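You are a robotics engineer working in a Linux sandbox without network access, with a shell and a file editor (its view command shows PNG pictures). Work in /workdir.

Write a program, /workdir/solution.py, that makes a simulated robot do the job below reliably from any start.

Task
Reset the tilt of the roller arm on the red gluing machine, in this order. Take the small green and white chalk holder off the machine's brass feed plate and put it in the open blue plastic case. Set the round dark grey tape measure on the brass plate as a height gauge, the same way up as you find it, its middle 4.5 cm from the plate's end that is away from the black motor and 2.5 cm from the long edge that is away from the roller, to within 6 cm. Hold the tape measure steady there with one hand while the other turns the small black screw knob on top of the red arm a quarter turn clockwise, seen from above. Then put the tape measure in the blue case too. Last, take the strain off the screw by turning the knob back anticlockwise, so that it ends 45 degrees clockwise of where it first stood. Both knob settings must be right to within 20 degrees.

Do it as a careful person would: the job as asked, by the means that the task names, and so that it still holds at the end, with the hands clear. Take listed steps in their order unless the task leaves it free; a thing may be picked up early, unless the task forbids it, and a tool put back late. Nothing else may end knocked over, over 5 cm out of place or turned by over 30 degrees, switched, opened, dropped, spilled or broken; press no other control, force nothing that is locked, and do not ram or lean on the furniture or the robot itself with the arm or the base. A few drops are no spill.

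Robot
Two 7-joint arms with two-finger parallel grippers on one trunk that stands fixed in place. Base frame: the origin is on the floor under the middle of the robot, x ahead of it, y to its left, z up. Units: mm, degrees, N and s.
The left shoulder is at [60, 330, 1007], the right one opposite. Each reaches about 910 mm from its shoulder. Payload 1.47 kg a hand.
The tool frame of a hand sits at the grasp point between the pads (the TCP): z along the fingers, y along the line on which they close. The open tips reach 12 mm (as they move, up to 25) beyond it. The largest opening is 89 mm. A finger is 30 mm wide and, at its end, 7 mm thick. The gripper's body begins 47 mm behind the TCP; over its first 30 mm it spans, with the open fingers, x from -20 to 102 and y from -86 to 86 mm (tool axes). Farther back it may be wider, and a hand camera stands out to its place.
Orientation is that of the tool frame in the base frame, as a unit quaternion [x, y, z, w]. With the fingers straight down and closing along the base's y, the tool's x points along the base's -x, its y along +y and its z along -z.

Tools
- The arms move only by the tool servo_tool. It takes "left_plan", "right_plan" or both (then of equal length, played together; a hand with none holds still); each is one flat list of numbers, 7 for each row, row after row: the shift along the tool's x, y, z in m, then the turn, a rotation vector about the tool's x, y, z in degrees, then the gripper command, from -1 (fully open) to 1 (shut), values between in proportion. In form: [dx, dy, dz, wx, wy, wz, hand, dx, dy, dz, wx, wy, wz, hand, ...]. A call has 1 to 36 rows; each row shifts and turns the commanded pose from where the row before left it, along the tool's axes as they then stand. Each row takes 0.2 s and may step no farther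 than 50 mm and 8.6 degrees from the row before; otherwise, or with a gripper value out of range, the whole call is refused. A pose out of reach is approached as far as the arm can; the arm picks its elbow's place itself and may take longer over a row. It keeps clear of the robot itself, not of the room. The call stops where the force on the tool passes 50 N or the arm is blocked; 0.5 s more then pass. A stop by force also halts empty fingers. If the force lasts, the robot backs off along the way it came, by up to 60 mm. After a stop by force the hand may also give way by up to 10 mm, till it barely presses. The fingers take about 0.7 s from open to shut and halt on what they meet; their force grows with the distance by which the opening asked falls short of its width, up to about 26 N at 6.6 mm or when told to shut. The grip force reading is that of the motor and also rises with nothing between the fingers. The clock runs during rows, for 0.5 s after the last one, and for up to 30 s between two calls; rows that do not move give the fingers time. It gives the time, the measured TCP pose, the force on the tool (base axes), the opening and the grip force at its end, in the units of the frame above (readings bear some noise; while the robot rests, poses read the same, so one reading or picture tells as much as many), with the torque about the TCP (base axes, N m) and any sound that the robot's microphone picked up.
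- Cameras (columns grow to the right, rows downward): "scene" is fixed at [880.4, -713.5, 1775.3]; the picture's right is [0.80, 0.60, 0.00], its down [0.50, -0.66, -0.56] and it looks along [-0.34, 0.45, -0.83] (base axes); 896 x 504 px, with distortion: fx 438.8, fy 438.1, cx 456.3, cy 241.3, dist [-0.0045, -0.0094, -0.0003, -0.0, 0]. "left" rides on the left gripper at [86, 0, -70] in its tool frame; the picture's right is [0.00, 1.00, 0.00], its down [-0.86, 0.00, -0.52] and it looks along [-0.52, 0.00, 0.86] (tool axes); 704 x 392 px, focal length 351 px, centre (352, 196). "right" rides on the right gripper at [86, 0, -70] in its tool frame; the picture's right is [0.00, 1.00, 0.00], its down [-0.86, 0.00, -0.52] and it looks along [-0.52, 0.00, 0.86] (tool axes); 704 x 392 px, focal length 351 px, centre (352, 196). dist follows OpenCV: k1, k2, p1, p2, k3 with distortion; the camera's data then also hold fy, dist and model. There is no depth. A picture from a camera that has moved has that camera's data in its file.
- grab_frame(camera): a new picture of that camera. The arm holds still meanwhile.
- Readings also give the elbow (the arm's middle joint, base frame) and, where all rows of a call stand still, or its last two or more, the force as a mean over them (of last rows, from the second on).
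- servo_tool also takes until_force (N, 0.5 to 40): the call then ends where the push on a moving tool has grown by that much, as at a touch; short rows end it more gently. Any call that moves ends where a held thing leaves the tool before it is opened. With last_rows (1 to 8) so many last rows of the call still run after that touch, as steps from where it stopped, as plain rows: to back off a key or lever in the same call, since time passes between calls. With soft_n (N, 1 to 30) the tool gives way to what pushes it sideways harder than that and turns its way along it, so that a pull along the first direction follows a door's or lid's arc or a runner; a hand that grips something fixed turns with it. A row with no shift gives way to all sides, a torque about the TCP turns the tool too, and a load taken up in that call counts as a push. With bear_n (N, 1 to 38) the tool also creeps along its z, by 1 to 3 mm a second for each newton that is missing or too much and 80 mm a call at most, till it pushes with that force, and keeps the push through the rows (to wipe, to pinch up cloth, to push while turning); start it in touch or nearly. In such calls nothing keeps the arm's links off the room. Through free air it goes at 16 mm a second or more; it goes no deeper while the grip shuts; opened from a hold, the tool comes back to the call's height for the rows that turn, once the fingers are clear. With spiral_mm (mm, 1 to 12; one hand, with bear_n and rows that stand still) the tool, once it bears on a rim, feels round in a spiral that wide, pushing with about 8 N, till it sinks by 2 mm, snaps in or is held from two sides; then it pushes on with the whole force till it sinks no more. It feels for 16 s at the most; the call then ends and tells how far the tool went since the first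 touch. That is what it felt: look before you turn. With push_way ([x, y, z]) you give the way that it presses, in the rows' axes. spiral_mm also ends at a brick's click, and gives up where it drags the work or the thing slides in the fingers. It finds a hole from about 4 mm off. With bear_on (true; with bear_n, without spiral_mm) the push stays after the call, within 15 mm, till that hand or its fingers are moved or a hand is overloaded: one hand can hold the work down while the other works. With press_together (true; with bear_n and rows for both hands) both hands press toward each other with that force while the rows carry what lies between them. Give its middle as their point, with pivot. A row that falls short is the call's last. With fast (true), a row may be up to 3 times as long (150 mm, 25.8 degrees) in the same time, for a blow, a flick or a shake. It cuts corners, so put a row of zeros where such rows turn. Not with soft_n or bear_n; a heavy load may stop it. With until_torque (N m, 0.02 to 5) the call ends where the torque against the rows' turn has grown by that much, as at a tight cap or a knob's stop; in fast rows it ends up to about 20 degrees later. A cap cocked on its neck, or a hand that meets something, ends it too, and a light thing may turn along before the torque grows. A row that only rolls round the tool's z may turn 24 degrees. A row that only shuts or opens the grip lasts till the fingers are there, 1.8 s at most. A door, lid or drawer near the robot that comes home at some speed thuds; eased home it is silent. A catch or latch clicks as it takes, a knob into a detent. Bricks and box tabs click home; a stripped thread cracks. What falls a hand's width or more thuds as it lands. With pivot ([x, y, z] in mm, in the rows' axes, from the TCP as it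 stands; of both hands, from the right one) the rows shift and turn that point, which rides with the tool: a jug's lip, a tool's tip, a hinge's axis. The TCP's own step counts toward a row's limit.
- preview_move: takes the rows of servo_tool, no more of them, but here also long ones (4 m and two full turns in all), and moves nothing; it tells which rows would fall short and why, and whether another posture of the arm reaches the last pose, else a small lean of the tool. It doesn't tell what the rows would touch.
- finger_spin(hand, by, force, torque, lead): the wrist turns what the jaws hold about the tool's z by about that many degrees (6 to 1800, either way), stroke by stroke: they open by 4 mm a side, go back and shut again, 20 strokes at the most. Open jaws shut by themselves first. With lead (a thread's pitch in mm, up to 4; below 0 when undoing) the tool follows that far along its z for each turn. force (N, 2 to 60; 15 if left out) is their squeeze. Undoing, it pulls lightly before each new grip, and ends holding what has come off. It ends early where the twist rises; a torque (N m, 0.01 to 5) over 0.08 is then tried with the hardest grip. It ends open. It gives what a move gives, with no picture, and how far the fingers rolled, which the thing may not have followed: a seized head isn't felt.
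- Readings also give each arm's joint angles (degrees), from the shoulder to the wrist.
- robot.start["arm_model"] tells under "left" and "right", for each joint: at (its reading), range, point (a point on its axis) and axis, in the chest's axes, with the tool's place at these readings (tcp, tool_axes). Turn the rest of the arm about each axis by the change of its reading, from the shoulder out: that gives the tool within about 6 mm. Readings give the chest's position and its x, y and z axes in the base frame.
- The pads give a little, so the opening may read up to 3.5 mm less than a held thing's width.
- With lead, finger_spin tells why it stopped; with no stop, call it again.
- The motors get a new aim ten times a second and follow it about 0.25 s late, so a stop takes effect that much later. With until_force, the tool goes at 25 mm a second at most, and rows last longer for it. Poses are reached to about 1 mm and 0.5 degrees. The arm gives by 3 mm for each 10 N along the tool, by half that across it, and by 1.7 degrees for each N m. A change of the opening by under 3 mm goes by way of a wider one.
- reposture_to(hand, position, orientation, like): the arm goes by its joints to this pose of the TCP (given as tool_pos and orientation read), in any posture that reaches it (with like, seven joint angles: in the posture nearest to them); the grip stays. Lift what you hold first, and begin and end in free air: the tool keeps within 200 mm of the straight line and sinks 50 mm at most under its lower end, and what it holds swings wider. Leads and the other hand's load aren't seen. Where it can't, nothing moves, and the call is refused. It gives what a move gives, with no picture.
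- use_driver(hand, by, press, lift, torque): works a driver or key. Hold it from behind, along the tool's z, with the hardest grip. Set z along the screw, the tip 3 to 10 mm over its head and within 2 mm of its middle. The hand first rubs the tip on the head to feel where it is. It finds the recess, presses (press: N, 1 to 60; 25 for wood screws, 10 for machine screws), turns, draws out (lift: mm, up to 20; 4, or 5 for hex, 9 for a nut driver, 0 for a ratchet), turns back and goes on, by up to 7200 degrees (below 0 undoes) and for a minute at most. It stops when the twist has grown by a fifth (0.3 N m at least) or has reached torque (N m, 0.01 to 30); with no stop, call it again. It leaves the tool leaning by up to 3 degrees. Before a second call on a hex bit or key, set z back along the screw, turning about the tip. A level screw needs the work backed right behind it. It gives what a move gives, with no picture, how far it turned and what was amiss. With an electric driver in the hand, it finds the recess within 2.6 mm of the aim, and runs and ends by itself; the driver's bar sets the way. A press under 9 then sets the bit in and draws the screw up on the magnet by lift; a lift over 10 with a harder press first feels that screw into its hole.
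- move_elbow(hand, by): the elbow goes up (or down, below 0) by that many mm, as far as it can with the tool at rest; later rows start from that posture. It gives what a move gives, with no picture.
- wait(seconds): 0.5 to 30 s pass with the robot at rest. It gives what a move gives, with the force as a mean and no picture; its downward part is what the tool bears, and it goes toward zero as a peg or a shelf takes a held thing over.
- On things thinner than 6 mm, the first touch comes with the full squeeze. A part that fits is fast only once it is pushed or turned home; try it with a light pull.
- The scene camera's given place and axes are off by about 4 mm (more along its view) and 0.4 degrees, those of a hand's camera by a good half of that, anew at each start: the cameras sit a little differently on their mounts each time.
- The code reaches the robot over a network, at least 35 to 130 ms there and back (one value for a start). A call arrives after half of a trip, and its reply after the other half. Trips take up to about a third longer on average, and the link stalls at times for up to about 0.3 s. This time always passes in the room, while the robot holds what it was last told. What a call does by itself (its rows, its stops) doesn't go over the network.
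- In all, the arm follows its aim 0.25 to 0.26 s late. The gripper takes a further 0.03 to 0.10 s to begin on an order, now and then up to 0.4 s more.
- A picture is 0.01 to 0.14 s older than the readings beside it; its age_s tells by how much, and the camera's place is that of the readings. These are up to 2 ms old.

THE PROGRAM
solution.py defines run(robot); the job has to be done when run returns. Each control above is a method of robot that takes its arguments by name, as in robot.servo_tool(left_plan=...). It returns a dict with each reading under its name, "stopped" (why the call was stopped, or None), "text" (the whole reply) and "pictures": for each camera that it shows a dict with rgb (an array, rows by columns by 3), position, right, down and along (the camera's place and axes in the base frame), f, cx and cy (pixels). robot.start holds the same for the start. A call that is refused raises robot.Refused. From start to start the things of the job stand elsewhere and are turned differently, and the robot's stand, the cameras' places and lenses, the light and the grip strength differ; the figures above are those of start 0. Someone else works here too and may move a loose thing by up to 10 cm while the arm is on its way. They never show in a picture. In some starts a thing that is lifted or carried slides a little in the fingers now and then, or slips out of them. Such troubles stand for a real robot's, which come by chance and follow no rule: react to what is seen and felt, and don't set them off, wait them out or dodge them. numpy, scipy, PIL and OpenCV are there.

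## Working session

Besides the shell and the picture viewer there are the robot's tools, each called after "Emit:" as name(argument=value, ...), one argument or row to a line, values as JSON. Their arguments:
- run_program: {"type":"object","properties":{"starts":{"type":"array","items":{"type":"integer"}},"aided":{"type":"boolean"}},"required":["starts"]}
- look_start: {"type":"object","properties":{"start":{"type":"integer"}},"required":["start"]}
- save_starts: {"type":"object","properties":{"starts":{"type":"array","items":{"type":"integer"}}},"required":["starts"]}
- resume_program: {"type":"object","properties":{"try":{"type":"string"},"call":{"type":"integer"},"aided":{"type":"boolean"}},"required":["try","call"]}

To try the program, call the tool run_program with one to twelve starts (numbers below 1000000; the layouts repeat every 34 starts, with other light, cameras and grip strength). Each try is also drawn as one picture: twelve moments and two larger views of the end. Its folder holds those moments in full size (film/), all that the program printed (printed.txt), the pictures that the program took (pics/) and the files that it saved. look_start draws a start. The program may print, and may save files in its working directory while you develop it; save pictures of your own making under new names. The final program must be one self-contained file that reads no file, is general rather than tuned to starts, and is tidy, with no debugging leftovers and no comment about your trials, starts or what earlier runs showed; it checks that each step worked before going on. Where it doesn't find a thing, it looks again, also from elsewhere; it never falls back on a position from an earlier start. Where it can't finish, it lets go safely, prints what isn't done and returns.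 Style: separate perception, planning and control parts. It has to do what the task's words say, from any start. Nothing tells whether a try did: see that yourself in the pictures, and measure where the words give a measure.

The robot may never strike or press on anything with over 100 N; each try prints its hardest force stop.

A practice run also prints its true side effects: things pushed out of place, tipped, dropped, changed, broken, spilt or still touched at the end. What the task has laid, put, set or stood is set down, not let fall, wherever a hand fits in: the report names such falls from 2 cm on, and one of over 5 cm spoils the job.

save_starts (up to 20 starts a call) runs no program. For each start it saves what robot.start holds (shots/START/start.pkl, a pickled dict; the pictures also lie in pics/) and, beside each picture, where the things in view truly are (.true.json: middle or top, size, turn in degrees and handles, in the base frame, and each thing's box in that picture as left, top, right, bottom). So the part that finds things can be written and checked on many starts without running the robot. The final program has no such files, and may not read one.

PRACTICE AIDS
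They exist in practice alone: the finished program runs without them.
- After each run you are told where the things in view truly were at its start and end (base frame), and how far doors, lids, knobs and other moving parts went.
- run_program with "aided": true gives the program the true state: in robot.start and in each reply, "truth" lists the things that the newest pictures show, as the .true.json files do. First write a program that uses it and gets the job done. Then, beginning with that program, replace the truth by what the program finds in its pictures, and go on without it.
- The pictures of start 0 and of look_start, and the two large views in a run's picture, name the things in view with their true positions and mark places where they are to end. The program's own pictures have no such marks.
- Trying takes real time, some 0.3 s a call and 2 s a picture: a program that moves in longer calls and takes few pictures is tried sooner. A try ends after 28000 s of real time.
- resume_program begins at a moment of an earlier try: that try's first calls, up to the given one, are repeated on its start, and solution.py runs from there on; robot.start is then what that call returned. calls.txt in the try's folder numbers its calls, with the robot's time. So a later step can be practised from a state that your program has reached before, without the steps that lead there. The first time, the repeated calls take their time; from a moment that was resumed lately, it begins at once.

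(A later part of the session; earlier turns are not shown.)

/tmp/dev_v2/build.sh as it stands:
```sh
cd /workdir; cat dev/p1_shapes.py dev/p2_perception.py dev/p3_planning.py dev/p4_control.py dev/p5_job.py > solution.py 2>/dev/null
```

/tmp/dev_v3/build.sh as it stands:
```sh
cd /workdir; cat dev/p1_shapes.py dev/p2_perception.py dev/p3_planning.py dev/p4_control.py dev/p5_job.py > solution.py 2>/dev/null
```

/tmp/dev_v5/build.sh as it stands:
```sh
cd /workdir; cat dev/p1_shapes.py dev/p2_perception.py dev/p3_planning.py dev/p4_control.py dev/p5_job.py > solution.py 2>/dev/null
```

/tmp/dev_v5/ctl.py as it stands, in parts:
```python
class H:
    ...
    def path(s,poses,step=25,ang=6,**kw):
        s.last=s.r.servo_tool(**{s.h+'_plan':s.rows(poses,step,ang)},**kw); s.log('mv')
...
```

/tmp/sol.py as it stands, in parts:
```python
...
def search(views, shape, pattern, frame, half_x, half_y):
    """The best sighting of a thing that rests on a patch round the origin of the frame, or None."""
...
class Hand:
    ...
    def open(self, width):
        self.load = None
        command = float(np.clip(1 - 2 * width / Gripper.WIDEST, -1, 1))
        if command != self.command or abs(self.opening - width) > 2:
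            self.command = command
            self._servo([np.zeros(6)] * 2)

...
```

Emit:
run_program(
  starts=[65,66,85,86,87,89,90,91,92,93],
  aided=true,
)

```text
start 65: the program ran to its end; ended at 880 s after 392 calls; force stops 0; side effects: none; picture: runs/029_start65/film.png
truly, at the start (base frame, mm): chalk holder middle [756.0, -446.0, 887.0], turned -43.0 degrees; blue case top [484.0, 5.0, 724.0], turned -138.0 degrees; tape measure middle [330.0, -196.0, 753.0], turned 175.0 degrees; brass feed plate top [743.0, -452.0, 881.0], turned -135.0 degrees; roller gap knob middle [847.0, -590.0, 963.0], turned to -0.0 degrees (shut -180.0, open 540.0)
truly, at the end (base frame, mm): chalk holder middle [496.0, -17.0, 729.0], turned 32.0 degrees; blue case top [484.0, 5.0, 724.0], turned -138.0 degrees; tape measure middle [470.0, 13.0, 757.0], turned -148.0 degrees; brass feed plate top [743.0, -452.0, 881.0], turned -135.0 degrees; roller gap knob middle [847.0, -589.0, 963.0], turned to 45.1 degrees (shut -180.0, open 540.0)
truly, parts that move: roller gap knob turns from -180 (shut) to 540 (open) degrees: -0 at the start, -0 to 90.7 on the way, 45.1 at the end; pressure roller turns from 0 (shut) to 360 (open) degrees: 0 at the start, 0 to 0 on the way, -0 at the end; gap screw slides from -3 (shut) to 7 (open) mm: -0 at the start, -0 to 1 on the way, 0.5 at the end; glue roller turns from 0 (shut) to 360 (open) degrees: 0 at the start, 0 to 0 on the way, 0 at the end; glue valve turns from 65 (shut) to 0 (open) degrees: 65 at the start, 65 to 65 on the way, 65 at the end; pressure arm turns from 0 (shut) to 14 (open) degrees: -0 at the start, -0 to 0.5 on the way, 0.3 at the end
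Trouble: the chalk holder does not show where it was seen
INJECT drop Chalk row 17 call 44
Trouble: the chalk holder slipped out of the fingers
INJECT drop Tape row 11 call 96
Trouble: the tape measure slipped out of the fingers
INJECT drop Tape row 9 call 149
Trouble: the tape measure slipped out of the fingers
INJECT case belief shifted, call 176
INJECT drop Tape row 7 call 198
Trouble: the tape measure slipped out of the fingers
The job is done.

start 66: the program ran to its end; ended at 485 s after 249 calls; force stops 0; side effects: none; picture: runs/029_start66/film.png
truly, at the start (base frame, mm): chalk holder middle [717.0, -429.0, 887.0], turned -134.0 degrees; blue case top [442.0, -165.0, 724.0], turned -39.0 degrees; tape measure middle [386.0, -25.0, 753.0], turned -118.0 degrees; brass feed plate top [743.0, -452.0, 881.0], turned -135.0 degrees; roller gap knob middle [847.0, -590.0, 963.0], turned to -0.0 degrees (shut -180.0, open 540.0)
truly, at the end (base frame, mm): chalk holder middle [439.0, -140.0, 729.0], turned -168.0 degrees; blue case top [442.0, -165.0, 724.0], turned -39.0 degrees; tape measure middle [440.0, -180.0, 757.0], turned -169.0 degrees; brass feed plate top [743.0, -452.0, 881.0], turned -135.0 degrees; roller gap knob middle [847.0, -589.0, 963.0], turned to 45.7 degrees (shut -180.0, open 540.0)
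truly, parts that move: roller gap knob turns from -180 (shut) to 540 (open) degrees: -0 at the start, -0.3 to 87.7 on the way, 45.7 at the end; pressure roller turns from 0 (shut) to 360 (open) degrees: 0 at the start, 0 to 0 on the way, 0 at the end; gap screw slides from -3 (shut) to 7 (open) mm: -0 at the start, -0 to 1 on the way, 0.5 at the end; glue roller turns from 0 (shut) to 360 (open) degrees: 0 at the start, 0 to 0 on the way, 0 at the end; glue valve turns from 65 (shut) to 0 (open) degrees: 65 at the start, 65 to 65 on the way, 65 at the end; pressure arm turns from 0 (shut) to 14 (open) degrees: -0 at the start, -0 to 0.5 on the way, 0.3 at the end
Trouble: the chalk holder does not show where it was seen
INJECT case belief shifted, call 39
INJECT drop Chalk row 11 call 40
Trouble: the chalk holder slipped out of the fingers
The job is done.

start 85: the program ran to its end; ended at 1029 s after 454 calls; force stops 0; side effects: none; picture: runs/029_start85/film.png
truly, at the start (base frame, mm): chalk holder middle [819.0, -459.0, 887.0], turned 112.0 degrees; blue case top [516.0, -65.0, 724.0], turned -113.0 degrees; tape measure middle [371.0, -124.0, 753.0], turned 136.0 degrees; brass feed plate top [779.0, -416.0, 881.0], turned -135.0 degrees; roller gap knob middle [883.0, -554.0, 963.0], turned to -0.0 degrees (shut -180.0, open 540.0)
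truly, at the end (base frame, mm): chalk holder middle [495.0, -49.0, 729.0], turned -153.0 degrees; blue case top [516.0, -65.0, 724.0], turned -113.0 degrees; tape measure middle [534.0, -75.0, 757.0], turned -133.0 degrees; brass feed plate top [779.0, -416.0, 881.0], turned -135.0 degrees; roller gap knob middle [883.0, -554.0, 963.0], turned to 43.6 degrees (shut -180.0, open 540.0)
truly, parts that move: roller gap knob turns from -180 (shut) to 540 (open) degrees: -0 at the start, -0.1 to 88.4 on the way, 43.6 at the end; pressure roller turns from 0 (shut) to 360 (open) degrees: 0 at the start, 0 to 0 on the way, -0 at the end; gap screw slides from -3 (shut) to 7 (open) mm: -0 at the start, -0 to 1 on the way, 0.5 at the end; glue roller turns from 0 (shut) to 360 (open) degrees: 0 at the start, 0 to 0 on the way, 0 at the end; glue valve turns from 65 (shut) to 0 (open) degrees: 65 at the start, 65 to 65 on the way, 65 at the end; pressure arm turns from 0 (shut) to 14 (open) degrees: -0 at the start, -0 to 0.5 on the way, 0.2 at the end
INJECT drop Chalk row 2 call 42
Trouble: the chalk holder slipped out of the fingers
INJECT drop Tape row 8 call 211
Trouble: the tape measure slipped out of the fingers
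INJECT case belief shifted, call 253
INJECT drop Tape row 1 call 255
Trouble: the tape measure slipped out of the fingers
INJECT drop Tape row 0 call 282
Trouble: the tape measure slipped out of the fingers
Trouble: the tape measure did not come to rest where it should
Trouble: the tape measure slipped out of the fingers
The job is done.

start 86: the program ran to its end; ended at 504 s after 250 calls; force stops 0; side effects: none; picture: runs/029_start86/film.png
truly, at the start (base frame, mm): chalk holder middle [728.0, -440.0, 887.0], turned -56.0 degrees; blue case top [651.0, 88.0, 724.0], turned -100.0 degrees; tape measure middle [420.0, -103.0, 753.0], turned 77.0 degrees; brass feed plate top [743.0, -452.0, 881.0], turned -135.0 degrees; roller gap knob middle [847.0, -590.0, 963.0], turned to -0.0 degrees (shut -180.0, open 540.0)
truly, at the end (base frame, mm): chalk holder middle [626.0, 91.0, 729.0], turned 51.0 degrees; blue case top [651.0, 88.0, 724.0], turned -100.0 degrees; tape measure middle [669.0, 82.0, 757.0], turned 50.0 degrees; brass feed plate top [743.0, -452.0, 881.0], turned -135.0 degrees; roller gap knob middle [847.0, -589.0, 963.0], turned to 46.1 degrees (shut -180.0, open 540.0)
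truly, parts that move: roller gap knob turns from -180 (shut) to 540 (open) degrees: -0 at the start, -0 to 89.5 on the way, 46.1 at the end; pressure roller turns from 0 (shut) to 360 (open) degrees: 0 at the start, 0 to 0 on the way, -0 at the end; gap screw slides from -3 (shut) to 7 (open) mm: -0 at the start, -0 to 1 on the way, 0.5 at the end; glue roller turns from 0 (shut) to 360 (open) degrees: 0 at the start, 0 to 0 on the way, 0 at the end; glue valve turns from 65 (shut) to 0 (open) degrees: 65 at the start, 65 to 65 on the way, 65 at the end; pressure arm turns from 0 (shut) to 14 (open) degrees: -0 at the start, -0 to 0.5 on the way, 0.3 at the end
INJECT drop Tape row 3 call 58
Trouble: the tape measure slipped out of the fingers
INJECT case belief shifted, call 186
Trouble: the blue case does not show where it was seen
The job is done.

start 87: the program ran to its end; ended at 919 s after 424 calls; force stops 0; side effects: none; picture: runs/029_start87/film.png
truly, at the start (base frame, mm): chalk holder middle [785.0, -493.0, 887.0], turned -54.0 degrees; blue case top [626.0, 127.0, 724.0], turned 63.0 degrees; tape measure middle [632.0, -85.0, 753.0], turned -11.0 degrees; brass feed plate top [743.0, -452.0, 881.0], turned -135.0 degrees; roller gap knob middle [847.0, -590.0, 963.0], turned to -0.0 degrees (shut -180.0, open 540.0); size 43 left insole middle [467.0, -847.0, 963.0]; size 43 left insole middle [472.0, -850.0, 953.0]; size 43 left insole middle [463.0, -844.0, 937.0]; size 43 left insole middle [474.0, -845.0, 945.0]; size 43 left insole middle [461.0, -834.0, 928.0]; size 43 left insole middle [455.0, -829.0, 920.0]; size 43 left insole middle [460.0, -827.0, 911.0]; size 43 left insole middle [446.0, -815.0, 895.0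]; size 43 left insole middle [452.0, -829.0, 903.0]; size 43 left insole middle [441.0, -810.0, 886.0]; size 43 right insole middle [482.0, -716.0, 888.0]
truly, at the end (base frame, mm): chalk holder middle [605.0, 131.0, 730.0], turned 54.0 degrees; blue case top [626.0, 126.0, 724.0], turned 62.0 degrees; tape measure middle [641.0, 109.0, 757.0], turned 53.0 degrees; brass feed plate top [743.0, -452.0, 881.0], turned -135.0 degrees; roller gap knob middle [847.0, -589.0, 963.0], turned to 43.5 degrees (shut -180.0, open 540.0)
truly, parts that move: roller gap knob turns from -180 (shut) to 540 (open) degrees: -0 at the start, -0 to 92.5 on the way, 43.5 at the end; pressure roller turns from 0 (shut) to 360 (open) degrees: 0 at the start, 0 to 0 on the way, 0 at the end; gap screw slides from -3 (shut) to 7 (open) mm: -0 at the start, -0 to 1 on the way, 0.5 at the end; glue roller turns from 0 (shut) to 360 (open) degrees: 0 at the start, 0 to 0 on the way, 0 at the end; glue valve turns from 65 (shut) to 0 (open) degrees: 65 at the start, 65 to 65 on the way, 65 at the end; pressure arm turns from 0 (shut) to 14 (open) degrees: -0 at the start, -0 to 0.5 on the way, 0.2 at the end
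INJECT drop Chalk row 10 call 44
Trouble: the chalk holder slipped out of the fingers
Trouble: the fingers met something on the way to the chalk holder
INJECT case belief shifted, call 96
Trouble: the blue case does not show where it was seen
Trouble: the blue case does not show where it was seen
INJECT drop Tape row 4 call 138
Trouble: the tape measure slipped out of the fingers
INJECT drop Tape row 20 call 342
Trouble: the tape measure slipped out of the fingers
The job is done.

start 89: the program ran to its end; ended at 941 s after 407 calls; force stops 0; side effects: blue case was pushed out of place; picture: runs/029_start89/film.png
truly, at the start (base frame, mm): chalk holder middle [814.0, -438.0, 887.0], turned 160.0 degrees; blue case top [586.0, -85.0, 724.0], turned 11.0 degrees; tape measure middle [501.0, 12.0, 753.0], turned -138.0 degrees; brass feed plate top [779.0, -416.0, 881.0], turned -135.0 degrees; roller gap knob middle [883.0, -554.0, 963.0], turned to -0.0 degrees (shut -180.0, open 540.0)
truly, at the end (base frame, mm): chalk holder middle [541.0, 121.0, 729.0], turned -108.0 degrees; blue case top [572.0, 90.0, 724.0], turned -20.0 degrees; tape measure middle [581.0, 81.0, 757.0], turned 40.0 degrees; brass feed plate top [779.0, -416.0, 881.0], turned -135.0 degrees; roller gap knob middle [883.0, -554.0, 963.0], turned to 43.9 degrees (shut -180.0, open 540.0)
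truly, parts that move: roller gap knob turns from -180 (shut) to 540 (open) degrees: -0 at the start, -0 to 88.2 on the way, 43.9 at the end; pressure roller turns from 0 (shut) to 360 (open) degrees: 0 at the start, 0 to 0 on the way, 0 at the end; gap screw slides from -3 (shut) to 7 (open) mm: -0 at the start, -0 to 1 on the way, 0.5 at the end; glue roller turns from 0 (shut) to 360 (open) degrees: 0 at the start, 0 to 0 on the way, 0 at the end; glue valve turns from 65 (shut) to 0 (open) degrees: 65 at the start, 65 to 65 on the way, 65 at the end; pressure arm turns from 0 (shut) to 14 (open) degrees: -0 at the start, -0 to 0.5 on the way, 0.2 at the end
INJECT case belief shifted, call 38
INJECT drop Chalk row 5 call 39
Trouble: the chalk holder slipped out of the fingers
Trouble: the blue case does not show where it was seen
INJECT drop Tape row 10 call 111
Trouble: the tape measure slipped out of the fingers
Trouble: the tape measure does not show where it was seen
INJECT drop Tape row 8 call 182
Trouble: the tape measure slipped out of the fingers
INJECT drop Tape row 1 call 204
Trouble: the tape measure slipped out of the fingers
The job is done.

start 90: the program ran to its end; ended at 778 s after 360 calls; force stops 0; side effects: none; picture: runs/029_start90/film.png
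truly, at the start (base frame, mm): chalk holder middle [823.0, -432.0, 887.0], turned -51.0 degrees; blue case top [663.0, 141.0, 724.0], turned -105.0 degrees; tape measure middle [435.0, -107.0, 753.0], turned -50.0 degrees; brass feed plate top [779.0, -416.0, 881.0], turned -135.0 degrees; roller gap knob middle [883.0, -554.0, 963.0], turned to -0.0 degrees (shut -180.0, open 540.0)
truly, at the end (base frame, mm): chalk holder middle [647.0, 154.0, 730.0], turned 55.0 degrees; blue case top [663.0, 141.0, 724.0], turned -105.0 degrees; tape measure middle [684.0, 134.0, 757.0], turned -125.0 degrees; brass feed plate top [779.0, -416.0, 881.0], turned -135.0 degrees; roller gap knob middle [883.0, -554.0, 963.0], turned to 40.9 degrees (shut -180.0, open 540.0)
truly, parts that move: roller gap knob turns from -180 (shut) to 540 (open) degrees: -0 at the start, -0.3 to 86.7 on the way, 40.9 at the end; pressure roller turns from 0 (shut) to 360 (open) degrees: 0 at the start, 0 to 0 on the way, -0 at the end; gap screw slides from -3 (shut) to 7 (open) mm: -0 at the start, -0 to 1 on the way, 0.5 at the end; glue roller turns from 0 (shut) to 360 (open) degrees: 0 at the start, 0 to 0 on the way, 0 at the end; glue valve turns from 65 (shut) to 0 (open) degrees: 65 at the start, 65 to 65 on the way, 65 at the end; pressure arm turns from 0 (shut) to 14 (open) degrees: -0 at the start, -0 to 0.5 on the way, 0.2 at the end; gluer switch turns from -45 (shut) to 45 (open) degrees: -45 at the start, -45 to -45 on the way, -45 at the end
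INJECT drop Chalk row 29 call 43
Trouble: the chalk holder slipped out of the fingers
INJECT case belief shifted, call 63
Trouble: the blue case does not show where it was seen
INJECT drop Tape row 13 call 195
Trouble: the tape measure slipped out of the fingers
INJECT drop Tape row 1 call 238
Trouble: the tape measure slipped out of the fingers
INJECT drop Tape row 1 call 267
Trouble: the tape measure slipped out of the fingers
The job is done.

start 91: the program ran to its end; ended at 777 s after 355 calls; force stops 0; side effects: none; picture: runs/029_start91/film.png
truly, at the start (base frame, mm): chalk holder middle [783.0, -380.0, 884.0], turned -45.0 degrees; blue case top [554.0, -10.0, 724.0], turned -76.0 degrees; tape measure middle [320.0, -179.0, 753.0], turned -146.0 degrees; brass feed plate top [743.0, -452.0, 881.0], turned -135.0 degrees; roller gap knob middle [847.0, -590.0, 963.0], turned to -0.0 degrees (shut -180.0, open 540.0)
truly, at the end (base frame, mm): chalk holder middle [529.0, -28.0, 729.0], turned -106.0 degrees; blue case top [554.0, -10.0, 724.0], turned -76.0 degrees; tape measure middle [576.0, -8.0, 757.0], turned 84.0 degrees; brass feed plate top [743.0, -452.0, 881.0], turned -135.0 degrees; roller gap knob middle [847.0, -589.0, 963.0], turned to 46.2 degrees (shut -180.0, open 540.0)
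truly, parts that move: roller gap knob turns from -180 (shut) to 540 (open) degrees: -0 at the start, -0.1 to 89.4 on the way, 46.2 at the end; pressure roller turns from 0 (shut) to 360 (open) degrees: 0 at the start, 0 to 0 on the way, 0 at the end; gap screw slides from -3 (shut) to 7 (open) mm: -0 at the start, -0 to 1 on the way, 0.5 at the end; glue roller turns from 0 (shut) to 360 (open) degrees: 0 at the start, 0 to 0 on the way, 0 at the end; glue valve turns from 65 (shut) to 0 (open) degrees: 65 at the start, 65 to 65 on the way, 65 at the end; pressure arm turns from 0 (shut) to 14 (open) degrees: -0 at the start, -0 to 0.5 on the way, 0.3 at the end
INJECT drop Chalk row 0 call 43
Trouble: the chalk holder slipped out of the fingers
INJECT drop Tape row 17 call 98
Trouble: the tape measure slipped out of the fingers
INJECT case belief shifted, call 121
INJECT drop Tape row 7 call 123
Trouble: the tape measure slipped out of the fingers
INJECT drop Tape row 7 call 164
Trouble: the tape measure slipped out of the fingers
The job is done.

start 92: the program ran to its end; ended at 991 s after 435 calls; force stops 0; side effects: none; picture: runs/029_start92/film.png
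truly, at the start (base frame, mm): chalk holder middle [746.0, -379.0, 887.0], turned -116.0 degrees; blue case top [683.0, 57.0, 724.0], turned 66.0 degrees; tape measure middle [451.0, -41.0, 753.0], turned -39.0 degrees; brass feed plate top [779.0, -416.0, 881.0], turned -135.0 degrees; roller gap knob middle [883.0, -554.0, 963.0], turned to -0.0 degrees (shut -180.0, open 540.0); size 43 right insole middle [517.0, -680.0, 888.0]; size 43 right insole middle [521.0, -677.0, 879.0]
truly, at the end (base frame, mm): chalk holder middle [699.0, 36.0, 729.0], turned -153.0 degrees; blue case top [683.0, 57.0, 724.0], turned 66.0 degrees; tape measure middle [667.0, 66.0, 757.0], turned -144.0 degrees; brass feed plate top [779.0, -416.0, 881.0], turned -135.0 degrees; roller gap knob middle [883.0, -554.0, 963.0], turned to 43.4 degrees (shut -180.0, open 540.0)
truly, parts that move: roller gap knob turns from -180 (shut) to 540 (open) degrees: -0 at the start, -0.5 to 89.6 on the way, 43.4 at the end; pressure roller turns from 0 (shut) to 360 (open) degrees: 0 at the start, 0 to 0 on the way, -0 at the end; gap screw slides from -3 (shut) to 7 (open) mm: -0 at the start, -0 to -0 on the way, -0 at the end; glue roller turns from 0 (shut) to 360 (open) degrees: 0 at the start, 0 to 0 on the way, 0 at the end; glue valve turns from 65 (shut) to 0 (open) degrees: 65 at the start, 65 to 65 on the way, 65 at the end; pressure arm turns from 0 (shut) to 14 (open) degrees: -0 at the start, -0 to 0.5 on the way, 0.2 at the end
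Trouble: the chalk holder does not show where it was seen
INJECT case belief shifted, call 43
INJECT drop Chalk row 7 call 45
Trouble: the chalk holder slipped out of the fingers
Trouble: the blue case does not show where it was seen
INJECT drop Tape row 17 call 97
Trouble: the tape measure slipped out of the fingers
INJECT drop Tape row 1 call 313
Trouble: the tape measure slipped out of the fingers
INJECT drop Tape row 1 call 335
Trouble: the tape measure slipped out of the fingers
The job is done.

start 93: the program ran to its end; ended at 862 s after 386 calls; force stops 0; side effects: blue case was pushed out of place; picture: runs/029_start93/film.png
truly, at the start (base frame, mm): chalk holder middle [781.0, -399.0, 887.0], turned 131.0 degrees; blue case top [513.0, -168.0, 724.0], turned -173.0 degrees; tape measure middle [391.0, -95.0, 753.0], turned 84.0 degrees; brass feed plate top [779.0, -416.0, 881.0], turned -135.0 degrees; roller gap knob middle [883.0, -554.0, 963.0], turned to -0.0 degrees (shut -180.0, open 540.0)
truly, at the end (base frame, mm): chalk holder middle [393.0, -175.0, 729.0], turned -165.0 degrees; blue case top [394.0, -139.0, 724.0], turned 174.0 degrees; tape measure middle [401.0, -128.0, 757.0], turned 105.0 degrees; brass feed plate top [779.0, -416.0, 881.0], turned -135.0 degrees; roller gap knob middle [883.0, -554.0, 963.0], turned to 44.7 degrees (shut -180.0, open 540.0)
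truly, parts that move: roller gap knob turns from -180 (shut) to 540 (open) degrees: -0 at the start, -0 to 87.7 on the way, 44.7 at the end; pressure roller turns from 0 (shut) to 360 (open) degrees: 0 at the start, 0 to 0 on the way, -0 at the end; gap screw slides from -3 (shut) to 7 (open) mm: -0 at the start, -0 to 1 on the way, 0.5 at the end; glue roller turns from 0 (shut) to 360 (open) degrees: 0 at the start, 0 to 0 on the way, 0 at the end; glue valve turns from 65 (shut) to 0 (open) degrees: 65 at the start, 65 to 65 on the way, 65 at the end; pressure arm turns from 0 (shut) to 14 (open) degrees: -0 at the start, -0 to 0.5 on the way, 0.3 at the end
Trouble: the chalk holder does not show where it was seen
INJECT drop Chalk row 14 call 57
Trouble: the chalk holder slipped out of the fingers
INJECT drop Tape row 10 call 222
Trouble: the tape measure slipped out of the fingers
INJECT case belief shifted, call 251
INJECT drop Tape row 0 call 253
Trouble: the tape measure slipped out of the fingers
INJECT drop Tape row 11 call 280
Trouble: the tape measure slipped out of the fingers
The job is done.
```

```bash
cd /workdir; sh dev/build.sh; for R in 029_start89 029_start93; do echo $R; python - $R <<'E'
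import re,sys
last=None
for l in open(f'/workdir/runs/{sys.argv[1]}/trace.txt'):
    m=re.search(r'\[blue +(\[[^\]]*\]) y([-\d.]+)',l)
    if m and m.group(0)!=last:
        last=m.group(0); print(l.split()[0],l.split()[1][:50],m.group(1),m.group(2), re.findall(r'\[(?:tape|chalk) +\[[^\]]*\] y[-\d.]+ t\d+',l))
E
done; cat dev/s.py | head -40
```

```text
029_start89
4 look<look_from<sweep<survey [586.0, -85.0, 724.0] 11.0 ['[chalk [814.0, -438.0, 887.0] y160.0 t0', '[tape  [501.0, 12.0, 753.0] y-138.0 t1']
76 look<last_look<stow [572.0, -44.0, 724.0] 15.0 ['[chalk [521.0, -6.0, 775.0] y-149.0 t0', '[tape  [497.0, 18.0, 755.0] y-139.0 t7']
118 look<look_from<look_closely<locate<set_gauge [572.0, 90.0, 724.0] -20.0 ['[chalk [541.0, 121.0, 729.0] y-108.0 t0', '[tape  [579.0, -97.0, 736.0] y-178.0 t90']
029_start93
4 look<look_from<sweep<survey [513.0, -168.0, 724.0] -173.0 ['[chalk [781.0, -399.0, 887.0] y131.0 t0', '[tape  [391.0, -95.0, 753.0] y84.0 t1']
229 look<look_from<look_closely<locate<stow [428.0, -131.0, 724.0] 170.0 ['[chalk [438.0, -165.0, 729.0] y-170.0 t180', '[tape  [508.0, -84.0, 754.0] y95.0 t103']
260 look<look_from<look_closely<locate<stow [395.0, -139.0, 724.0] 174.0 ['[chalk [393.0, -175.0, 729.0] y-166.0 t180', '[tape  [484.0, -121.0, 749.0] y59.0 t111']
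288 look<look_from<look_closely<locate<stow [394.0, -139.0, 724.0] 174.0 ['[chalk [393.0, -175.0, 729.0] y-165.0 t180', '[tape  [529.0, -75.0, 736.0] y108.0 t90']
# compact summary of a traced run: python s.py RUN [from to]
import sys,re,numpy as np
R=sys.argv[1]; a,b=(int(sys.argv[2]),int(sys.argv[3])) if len(sys.argv)>3 else (0,10**6)
L=open(f'/workdir/runs/{R}/trace.txt').read().splitlines()
N={}
for l in open(f'/workdir/runs/{R}/notes.txt'):
    n,rest=l.split(' ',1); N.setdefault(int(n),[]).append(re.sub(r' +',' ',rest.strip()).replace('confirm','cf').replace('score ','s').replace('[ ','['))
key={'Chalk':'chalk','Tape':'tape','Case':'blue'}
for l in L:
    n=int(l.split()[0]); st=l.split()[1]
    if not a<=n<=b: continue
    T={k:(np.array(eval(p)),y,t) for k,p,y,t in re.findall(r'\[(\w+) +(\[[^\]]*\]) y([-\d.]+) t(\w+)\]',l)}
    if 'grab_frame' in l:
        out=[]
        for x in N.get(n,[]):
            w=x.split(); k=key[w[1]]; m=re.search(r'\[([^\]]*)\] y(-?\d+) t(\d+)',x); s=re.search(r' s(\d\.\d+) d ([\d.]+)',x)
            tr=T.get(k)
            if m and tr:
                p=np.array(m.group(1).split(),float); d=np.linalg.norm(p-tr[0]) if k!='chalk' else np.linalg.norm(p-tr[0]+4.5*np.array([np.cos(np.radians(float(tr[1]))),np.sin(np.radians(float(tr[1]))),0]))
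                e=f"e{d:.0f}/{(float(m.group(2))-float(tr[1])+180)%360-180:.0f}"+(f" t{m.group(3)}/{tr[2]}" if int(m.group(3))>5 or tr[2] not in('None','0','1','2') else '')
            else: e=m.group(0) if m else 'NONE'+(f" true{tr[0].tolist()} y{tr[1]} t{tr[2]}" if tr else '')
            out.append(f"{w[0]} {w[1]} {e}"+(f" s{s.group(1)}" if s else ''))
        k=re.search(r'rolle ([-\d.]+)',l)
        if out: print(n,'; '.join(out))
        elif 'knob' in st and k: print(n,'knob',k.group(1),end=' | ')
        continue
    m=re.search(r't=([\d.]+) p=(\[[^\]]*\]) F=(\[[^\]]*\]) o=([\d.]+)',l); J=re.search(r'J=(\[[^\]]*\])',l)
    odd=J and (abs(eval(J.group(1))[2])>70 or abs(eval(J.group(1))[4])>100)
    big=m and np.abs(eval(m.group(3))).max()>6.5
    if 'STOP' in l or '##' in l or 'REFUSED' in l or odd or big or (st.startswith('shut') and 'knob' not in st) or st.startswith('slide'):
        tail=l[l.index('STOP'):] if 'STOP' in l else l[l.index('##'):] if '##' in l else l[l.index('REFUSED'):] if 'REFUSED' in l else ''
        tail=re.sub(r'the force on the tool changed by as much as was asked.*','TOUCH',tail)
        print(n,'<'.join(st.replace('follow<','').split('<')[:3]),f"t{m.group(1)} {np.round(eval(m.group(2))).astype(int).tolist()} o{m.group(4)}" if m else '',m.group(3) if big else '',J.group(1) if odd else '',tail[:90])
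print()
```

```bash
cd /workdir; python dev/s.py 029_start89 34 120 | cut -c1-210; grep -E "^(111|112|113|114|115|116|117) " runs/029_start89/trace.txt | cut -c1-220; echo; grep -E "^(22[1-8]|25[2-9]) " runs/029_start93/trace.txt | cut -c1-220
```

```text
36 cf Chalk e1/0 s0.88
37 shut<grip<fetch_chalk t109.0 [783, -433, 909] o12.2   
46 find Chalk NONE true[719.0, -366.0, 887.0] y161.0 t0
48 find Chalk NONE true[719.0, -366.0, 887.0] y161.0 t0; find Chalk NONE true[719.0, -366.0, 887.0] y161.0 t0; find_fallen Chalk NONE true[719.0, -366.0, 887.0] y161.0 t0
50 find Chalk NONE true[719.0, -366.0, 887.0] y161.0 t0; find Chalk NONE true[719.0, -366.0, 887.0] y161.0 t0; find Chalk NONE true[719.0, -366.0, 887.0] y161.0 t0; find_fallen Chalk NONE true[719.0, -366.0, 88
57 find Chalk NONE true[719.0, -366.0, 887.0] y161.0 t0; find_fallen Chalk e4/4
60 find Chalk e1/-1
63 find Chalk e1/-1; find_fallen Chalk e1/-1
67 cf Chalk e2/0 s0.87
71 cf Chalk e2/0 s0.90
72 shut<grip<fetch_chalk t227.1 [712, -362, 909] o11.9   
76 cf Case NONE true[572.0, -44.0, 724.0] y15.0 tNone s0.15
79 find Case e1/1
82 cf Case e1/0 s0.93
85 cf Case e1/0 s0.94
87 feel<set_down<stow t251.9 [562, -72, 751] o11.9   STOP stopped in row 9 (right hand): TOUCH
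95 find Chalk e0/0; cf Case e1/1 s0.96
98 find Tape e1/0
102 cf Tape e2/0 s0.73
107 cf Tape e1/-1 s0.70
108 shut<grip<fetch_tape t282.3 [496, 17, 776] o31.9   
118 find Tape NONE true[579.0, -97.0, 736.0] y-178.0 t90
120 find Tape NONE true[579.0, -97.0, 736.0] y-178.0 t90; find Tape NONE true[579.0, -97.0, 736.0] y-178.0 t90; find_fallen Tape e2/0 t90/90

111 follow<travel<carry<set_gauge servo_tool R n=15 d=[ 73.6 251.5 -16.8] g=1.00  | t=290.4 p=[609.7, -222.6, 866.3] F=[0.6, 0.5, 0.1] o=0.0 J=[8, 23, 3, 104, -2, 53, 38]
112 follow<travel<carry<set_gauge servo_tool R n=2 d=[0. 0. 0.] g=1.00  | t=291.4 p=[609.8, -223.0, 866.1] F=[0.1, -0.5, -0.4] o=0.0 J=[8, 23, 3, 104, -2, 53, 38]
113 has_load<follow<travel<carry<set_gauge wait  | t=292.5 p=[609.8, -223.0, 866.1] F=[-1.4, 0.9, 0.1] o=0.0 J=[8, 23, 3, 104, -2, 53, 38] Lo=88.6 LF=[0.0, 0.4, 0.1]
114 follow<travel<carry<set_gauge servo_tool R n=1 d=[  0.  -0. -20.] g=1.00  | t=293.5 p=[610.8, -222.8, 887.2] F=[-0.6, 0.4, 1.5] o=0.0 J=[8, 22, 3, 102, -1, 56, 38]
115 follow<travel<carry<set_gauge servo_tool R n=1 d=[  0.1  -0.1 -40. ] g=1.00  | t=294.3 p=[610.5, -223.4, 925.7] F=[0.1, 0.4, -1.4] o=0.0 J=[8, 19, 3, 99, -1, 62, 38]
116 follow<travel<look_from<look_closely<locate servo_tool R n=7 d=[-34.1  44.1   0.1] g=1.00  | t=296.3 p=[568.3, -260.3, 915.5] F=[0.1, -0.4, -0.4] o=0.0 J=[-1, 0, 7, 133, 25, 27, -24]
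117 open<look_from<look_closely<locate<set_gauge servo_tool R n=2 d=[0. 0. 0.] g=-1.00  | t=298.1 p=[568.4, -260.1, 915.7] F=[0.4, 0.2, 0.2] o=88.6

221 follow<lift<stow servo_tool R n=9 d=[ 13.7  -0.1 -78.8] g=1.00  | t=464.6 p=[712.6, -368.9, 1016.1] F=[0.4, -0.2, -2.4] o=32.0
222 follow<travel<carry<stow servo_tool R n=15 d=[-243.   -49.3  126. ] g=1.00  | t=468.4 p=[558.6, -194.7, 852.3] F=[0.8, -1.1, 0.2] o=0.0 J=[9, 13, 7, 124, -8, 35, 27]
223 follow<travel<carry<stow servo_tool R n=2 d=[0. 0. 0.] g=1.00  | t=469.4 p=[559.0, -195.1, 852.3] F=[-0.3, -0.7, -0.3] o=0.0 J=[9, 13, 7, 124, -8, 35, 27]
224 has_load<follow<travel<carry<stow wait  | t=470.4 p=[558.9, -195.1, 852.4] F=[0.5, -0.5, -0.8] o=0.0 J=[9, 13, 7, 124, -8, 35, 27] Lo=88.6 LF=[0.1, 0.0, 0.1]
225 follow<travel<carry<stow servo_tool R n=1 d=[  3.1  -0.  -19.8] g=1.00  | t=471.2 p=[559.6, -195.7, 873.4] F=[-0.9, 0.0, -0.8] o=0.0 J=[9, 10, 7, 123, -7, 39, 26]
226 follow<travel<carry<stow servo_tool R n=1 d=[  6.1  -0.  -39.5] g=1.00  | t=472.0 p=[558.0, -195.0, 914.4] F=[-0.5, 0.0, -0.9] o=0.0 J=[9, 6, 8, 121, -6, 45, 25]
227 follow<travel<look_from<look_closely<locate servo_tool R n=5 d=[-78.6  11.3 -32.7] g=1.00  | t=473.6 p=[474.9, -215.2, 926.0] F=[-0.6, 1.3, 0.5] o=0.0 J=[12, -17, 1, 150, 25, 27, -25]
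228 open<look_from<look_closely<locate<stow servo_tool R n=2 d=[0. 0. 0.] g=-1.00  | t=475.1 p=[475.0, -215.3, 925.6] F=[1.0, 0.0, -0.1] o=88.9
252 travel<carry<put_aside<fetch_tape<stow move_elbow  | t=563.6 p=[515.6, -86.5, 855.0] F=[-0.1, 0.3, -3.1] o=32.2 J=[-6, 17, 26, 122, 34, 43, 75]
253 follow<travel<carry<put_aside<fetch_tape servo_tool R n=5 d=[ -1.4 -77.7  59.7] g=1.00  | t=565.4 p=[588.5, -40.4, 812.4] F=[0.1, 0.1, 0.2] o=0.0 J=[19, 27, 9, 116, 1, 17, 87]
254 follow<travel<carry<put_aside<fetch_tape servo_tool R n=2 d=[0. 0. 0.] g=1.00  | t=566.4 p=[589.4, -40.5, 812.6] F=[0.8, -0.1, -0.2] o=0.0 J=[19, 27, 9, 116, 1, 17, 87]
255 has_load<follow<travel<carry<put_aside wait  | t=567.5 p=[589.4, -40.5, 812.7] F=[-0.3, -0.9, -0.7] o=0.0 J=[19, 27, 9, 116, 1, 17, 87] Lo=88.6 LF=[-1.1, 0.5, -0.7]
256 follow<travel<carry<put_aside<fetch_tape servo_tool R n=1 d=[ -1.2  -6.9 -18.7] g=1.00  | t=568.3 p=[590.0, -40.4, 833.7] F=[0.0, 0.1, 0.4] o=0.0 J=[20, 25, 9, 116, 1, 20, 87]
257 follow<travel<carry<put_aside<fetch_tape servo_tool R n=1 d=[ -2.3 -13.6 -37.5] g=1.00  | t=569.3 p=[589.0, -42.0, 873.6] F=[0.4, 0.2, 0.1] o=0.0 J=[19, 20, 9, 115, 2, 26, 87]
258 follow<travel<look_from<look_closely<locate servo_tool R n=13 d=[-128.6  144.  -142.4] g=1.00  | t=572.5 p=[371.5, -173.3, 925.5] F=[-0.2, 0.2, -0.1] o=0.0 J=[17, -36, 6, 163, 28, 34, -28]
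259 open<look_from<look_closely<locate<stow servo_tool R n=2 d=[0. 0. 0.] g=-1.00  | t=574.0 p=[372.5, -173.4, 926.1] F=[0.0, 0.2, -0.3] o=88.6
```

```bash
cd /workdir; python - <<'E'
import re,glob,os,numpy as np
for d in sorted(glob.glob('runs/0*')):
    if not os.path.exists(d+'/trace.txt') or int(d[5:8])<15: continue
    last={}; out=[]; touched=False
    for l in open(d+'/trace.txt'):
        m=re.search(r'\[blue +(\[[^\]]*\]) y([-\d.]+)',l)
        if m:
            p,y=np.array(eval(m.group(1))),float(m.group(2))
            if last and (np.linalg.norm(p-last['p'])>12 or abs((y-last['y']+180)%360-180)>8): out.append(f"{l.split()[0]}:{l.split()[1].split('<')[1]} d{np.linalg.norm(p-last['p']):.0f} a{(y-last['y']+180)%360-180:.0f}")
            last=dict(p=p,y=y)
    if out: print(d[5:], 'INJ' if 'INJECT' in open(d+'/printed.txt').read() else '', out)
E
grep -n "##" runs/029_start92/trace.txt | cut -c1-30,150-330 | head; grep -E "set_knob" runs/029_start92/trace.txt | grep -E "follow<set_knob|shut" | cut -c1-170; cat runs/029_start92/printed.txt | tail -3
```

```text
029_start89 INJ ['76:last_look d43 a4', '118:look_from d134 a-35']
029_start93 INJ ['229:look_from d93 a-17', '260:look_from d34 a4']
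97:97 follow<travel<carry<set_-7, 28, 9, 78, -12, 68, 52] ## heard: thud
313:313 follow<travel<carry<st, 21, -8, 100, -6, 53, 53] ## heard: thud
262 shut<set_knob<gauged_turn servo_tool R n=3 d=[0. 0. 0.] g=1.00  | t=652.6 p=[881.4, -555.2, 964.3] F=[3.3, -2.7, -0.1] o=44.6
263 follow<set_knob<gauged_turn servo_tool R n=11 d=[ 1.3 -1.4  0.4] g=1.00  | t=655.4 p=[881.2, -554.5, 964.5] F=[-0.7, -3.8, 0.4] o=44.6
275 shut<set_knob<gauged_turn servo_tool R n=3 d=[0. 0. 0.] g=1.00  | t=672.3 p=[882.6, -553.3, 965.4] F=[-0.3, -0.4, 0.2] o=45.3
276 follow<set_knob<gauged_turn servo_tool R n=11 d=[-0.3  0.3  0.2] g=1.00  | t=675.1 p=[883.1, -553.2, 965.5] F=[2.2, 1.0, 2.0] o=45.3
287 shut<set_knob<gauged_turn servo_tool R n=3 d=[0. 0. 0.] g=1.00  | t=691.1 p=[882.7, -554.5, 963.9] F=[4.3, -2.1, -0.3] o=45.6
288 follow<set_knob<gauged_turn servo_tool R n=10 d=[ 1.1 -0.8 -0.5] g=1.00  | t=693.7 p=[882.7, -554.1, 963.9] F=[1.1, -2.1, -0.2] o=45.6
409 shut<set_knob<ease_knob servo_tool R n=3 d=[0. 0. 0.] g=1.00  | t=946.9 p=[882.3, -553.6, 964.8] F=[-2.5, -0.8, -0.4] o=45.5
410 follow<set_knob<ease_knob servo_tool R n=8 d=[ 0.5 -0.2  0.1] g=1.00  | t=949.1 p=[882.2, -553.9, 964.8] F=[-3.7, -2.5, -0.6] o=45.5
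421 shut<set_knob<ease_knob servo_tool R n=3 d=[0. 0. 0.] g=1.00  | t=965.6 p=[883.1, -554.0, 965.8] F=[-2.7, -1.5, -0.4] o=45.9
422 follow<set_knob<ease_knob servo_tool R n=8 d=[-0.9 -0.3  0. ] g=1.00  | t=967.8 p=[883.0, -554.0, 965.8] F=[0.3, -3.6, 2.5] o=45.9
INJECT drop Tape row 1 call 335
Trouble: the tape measure slipped out of the fingers
The job is done.
```

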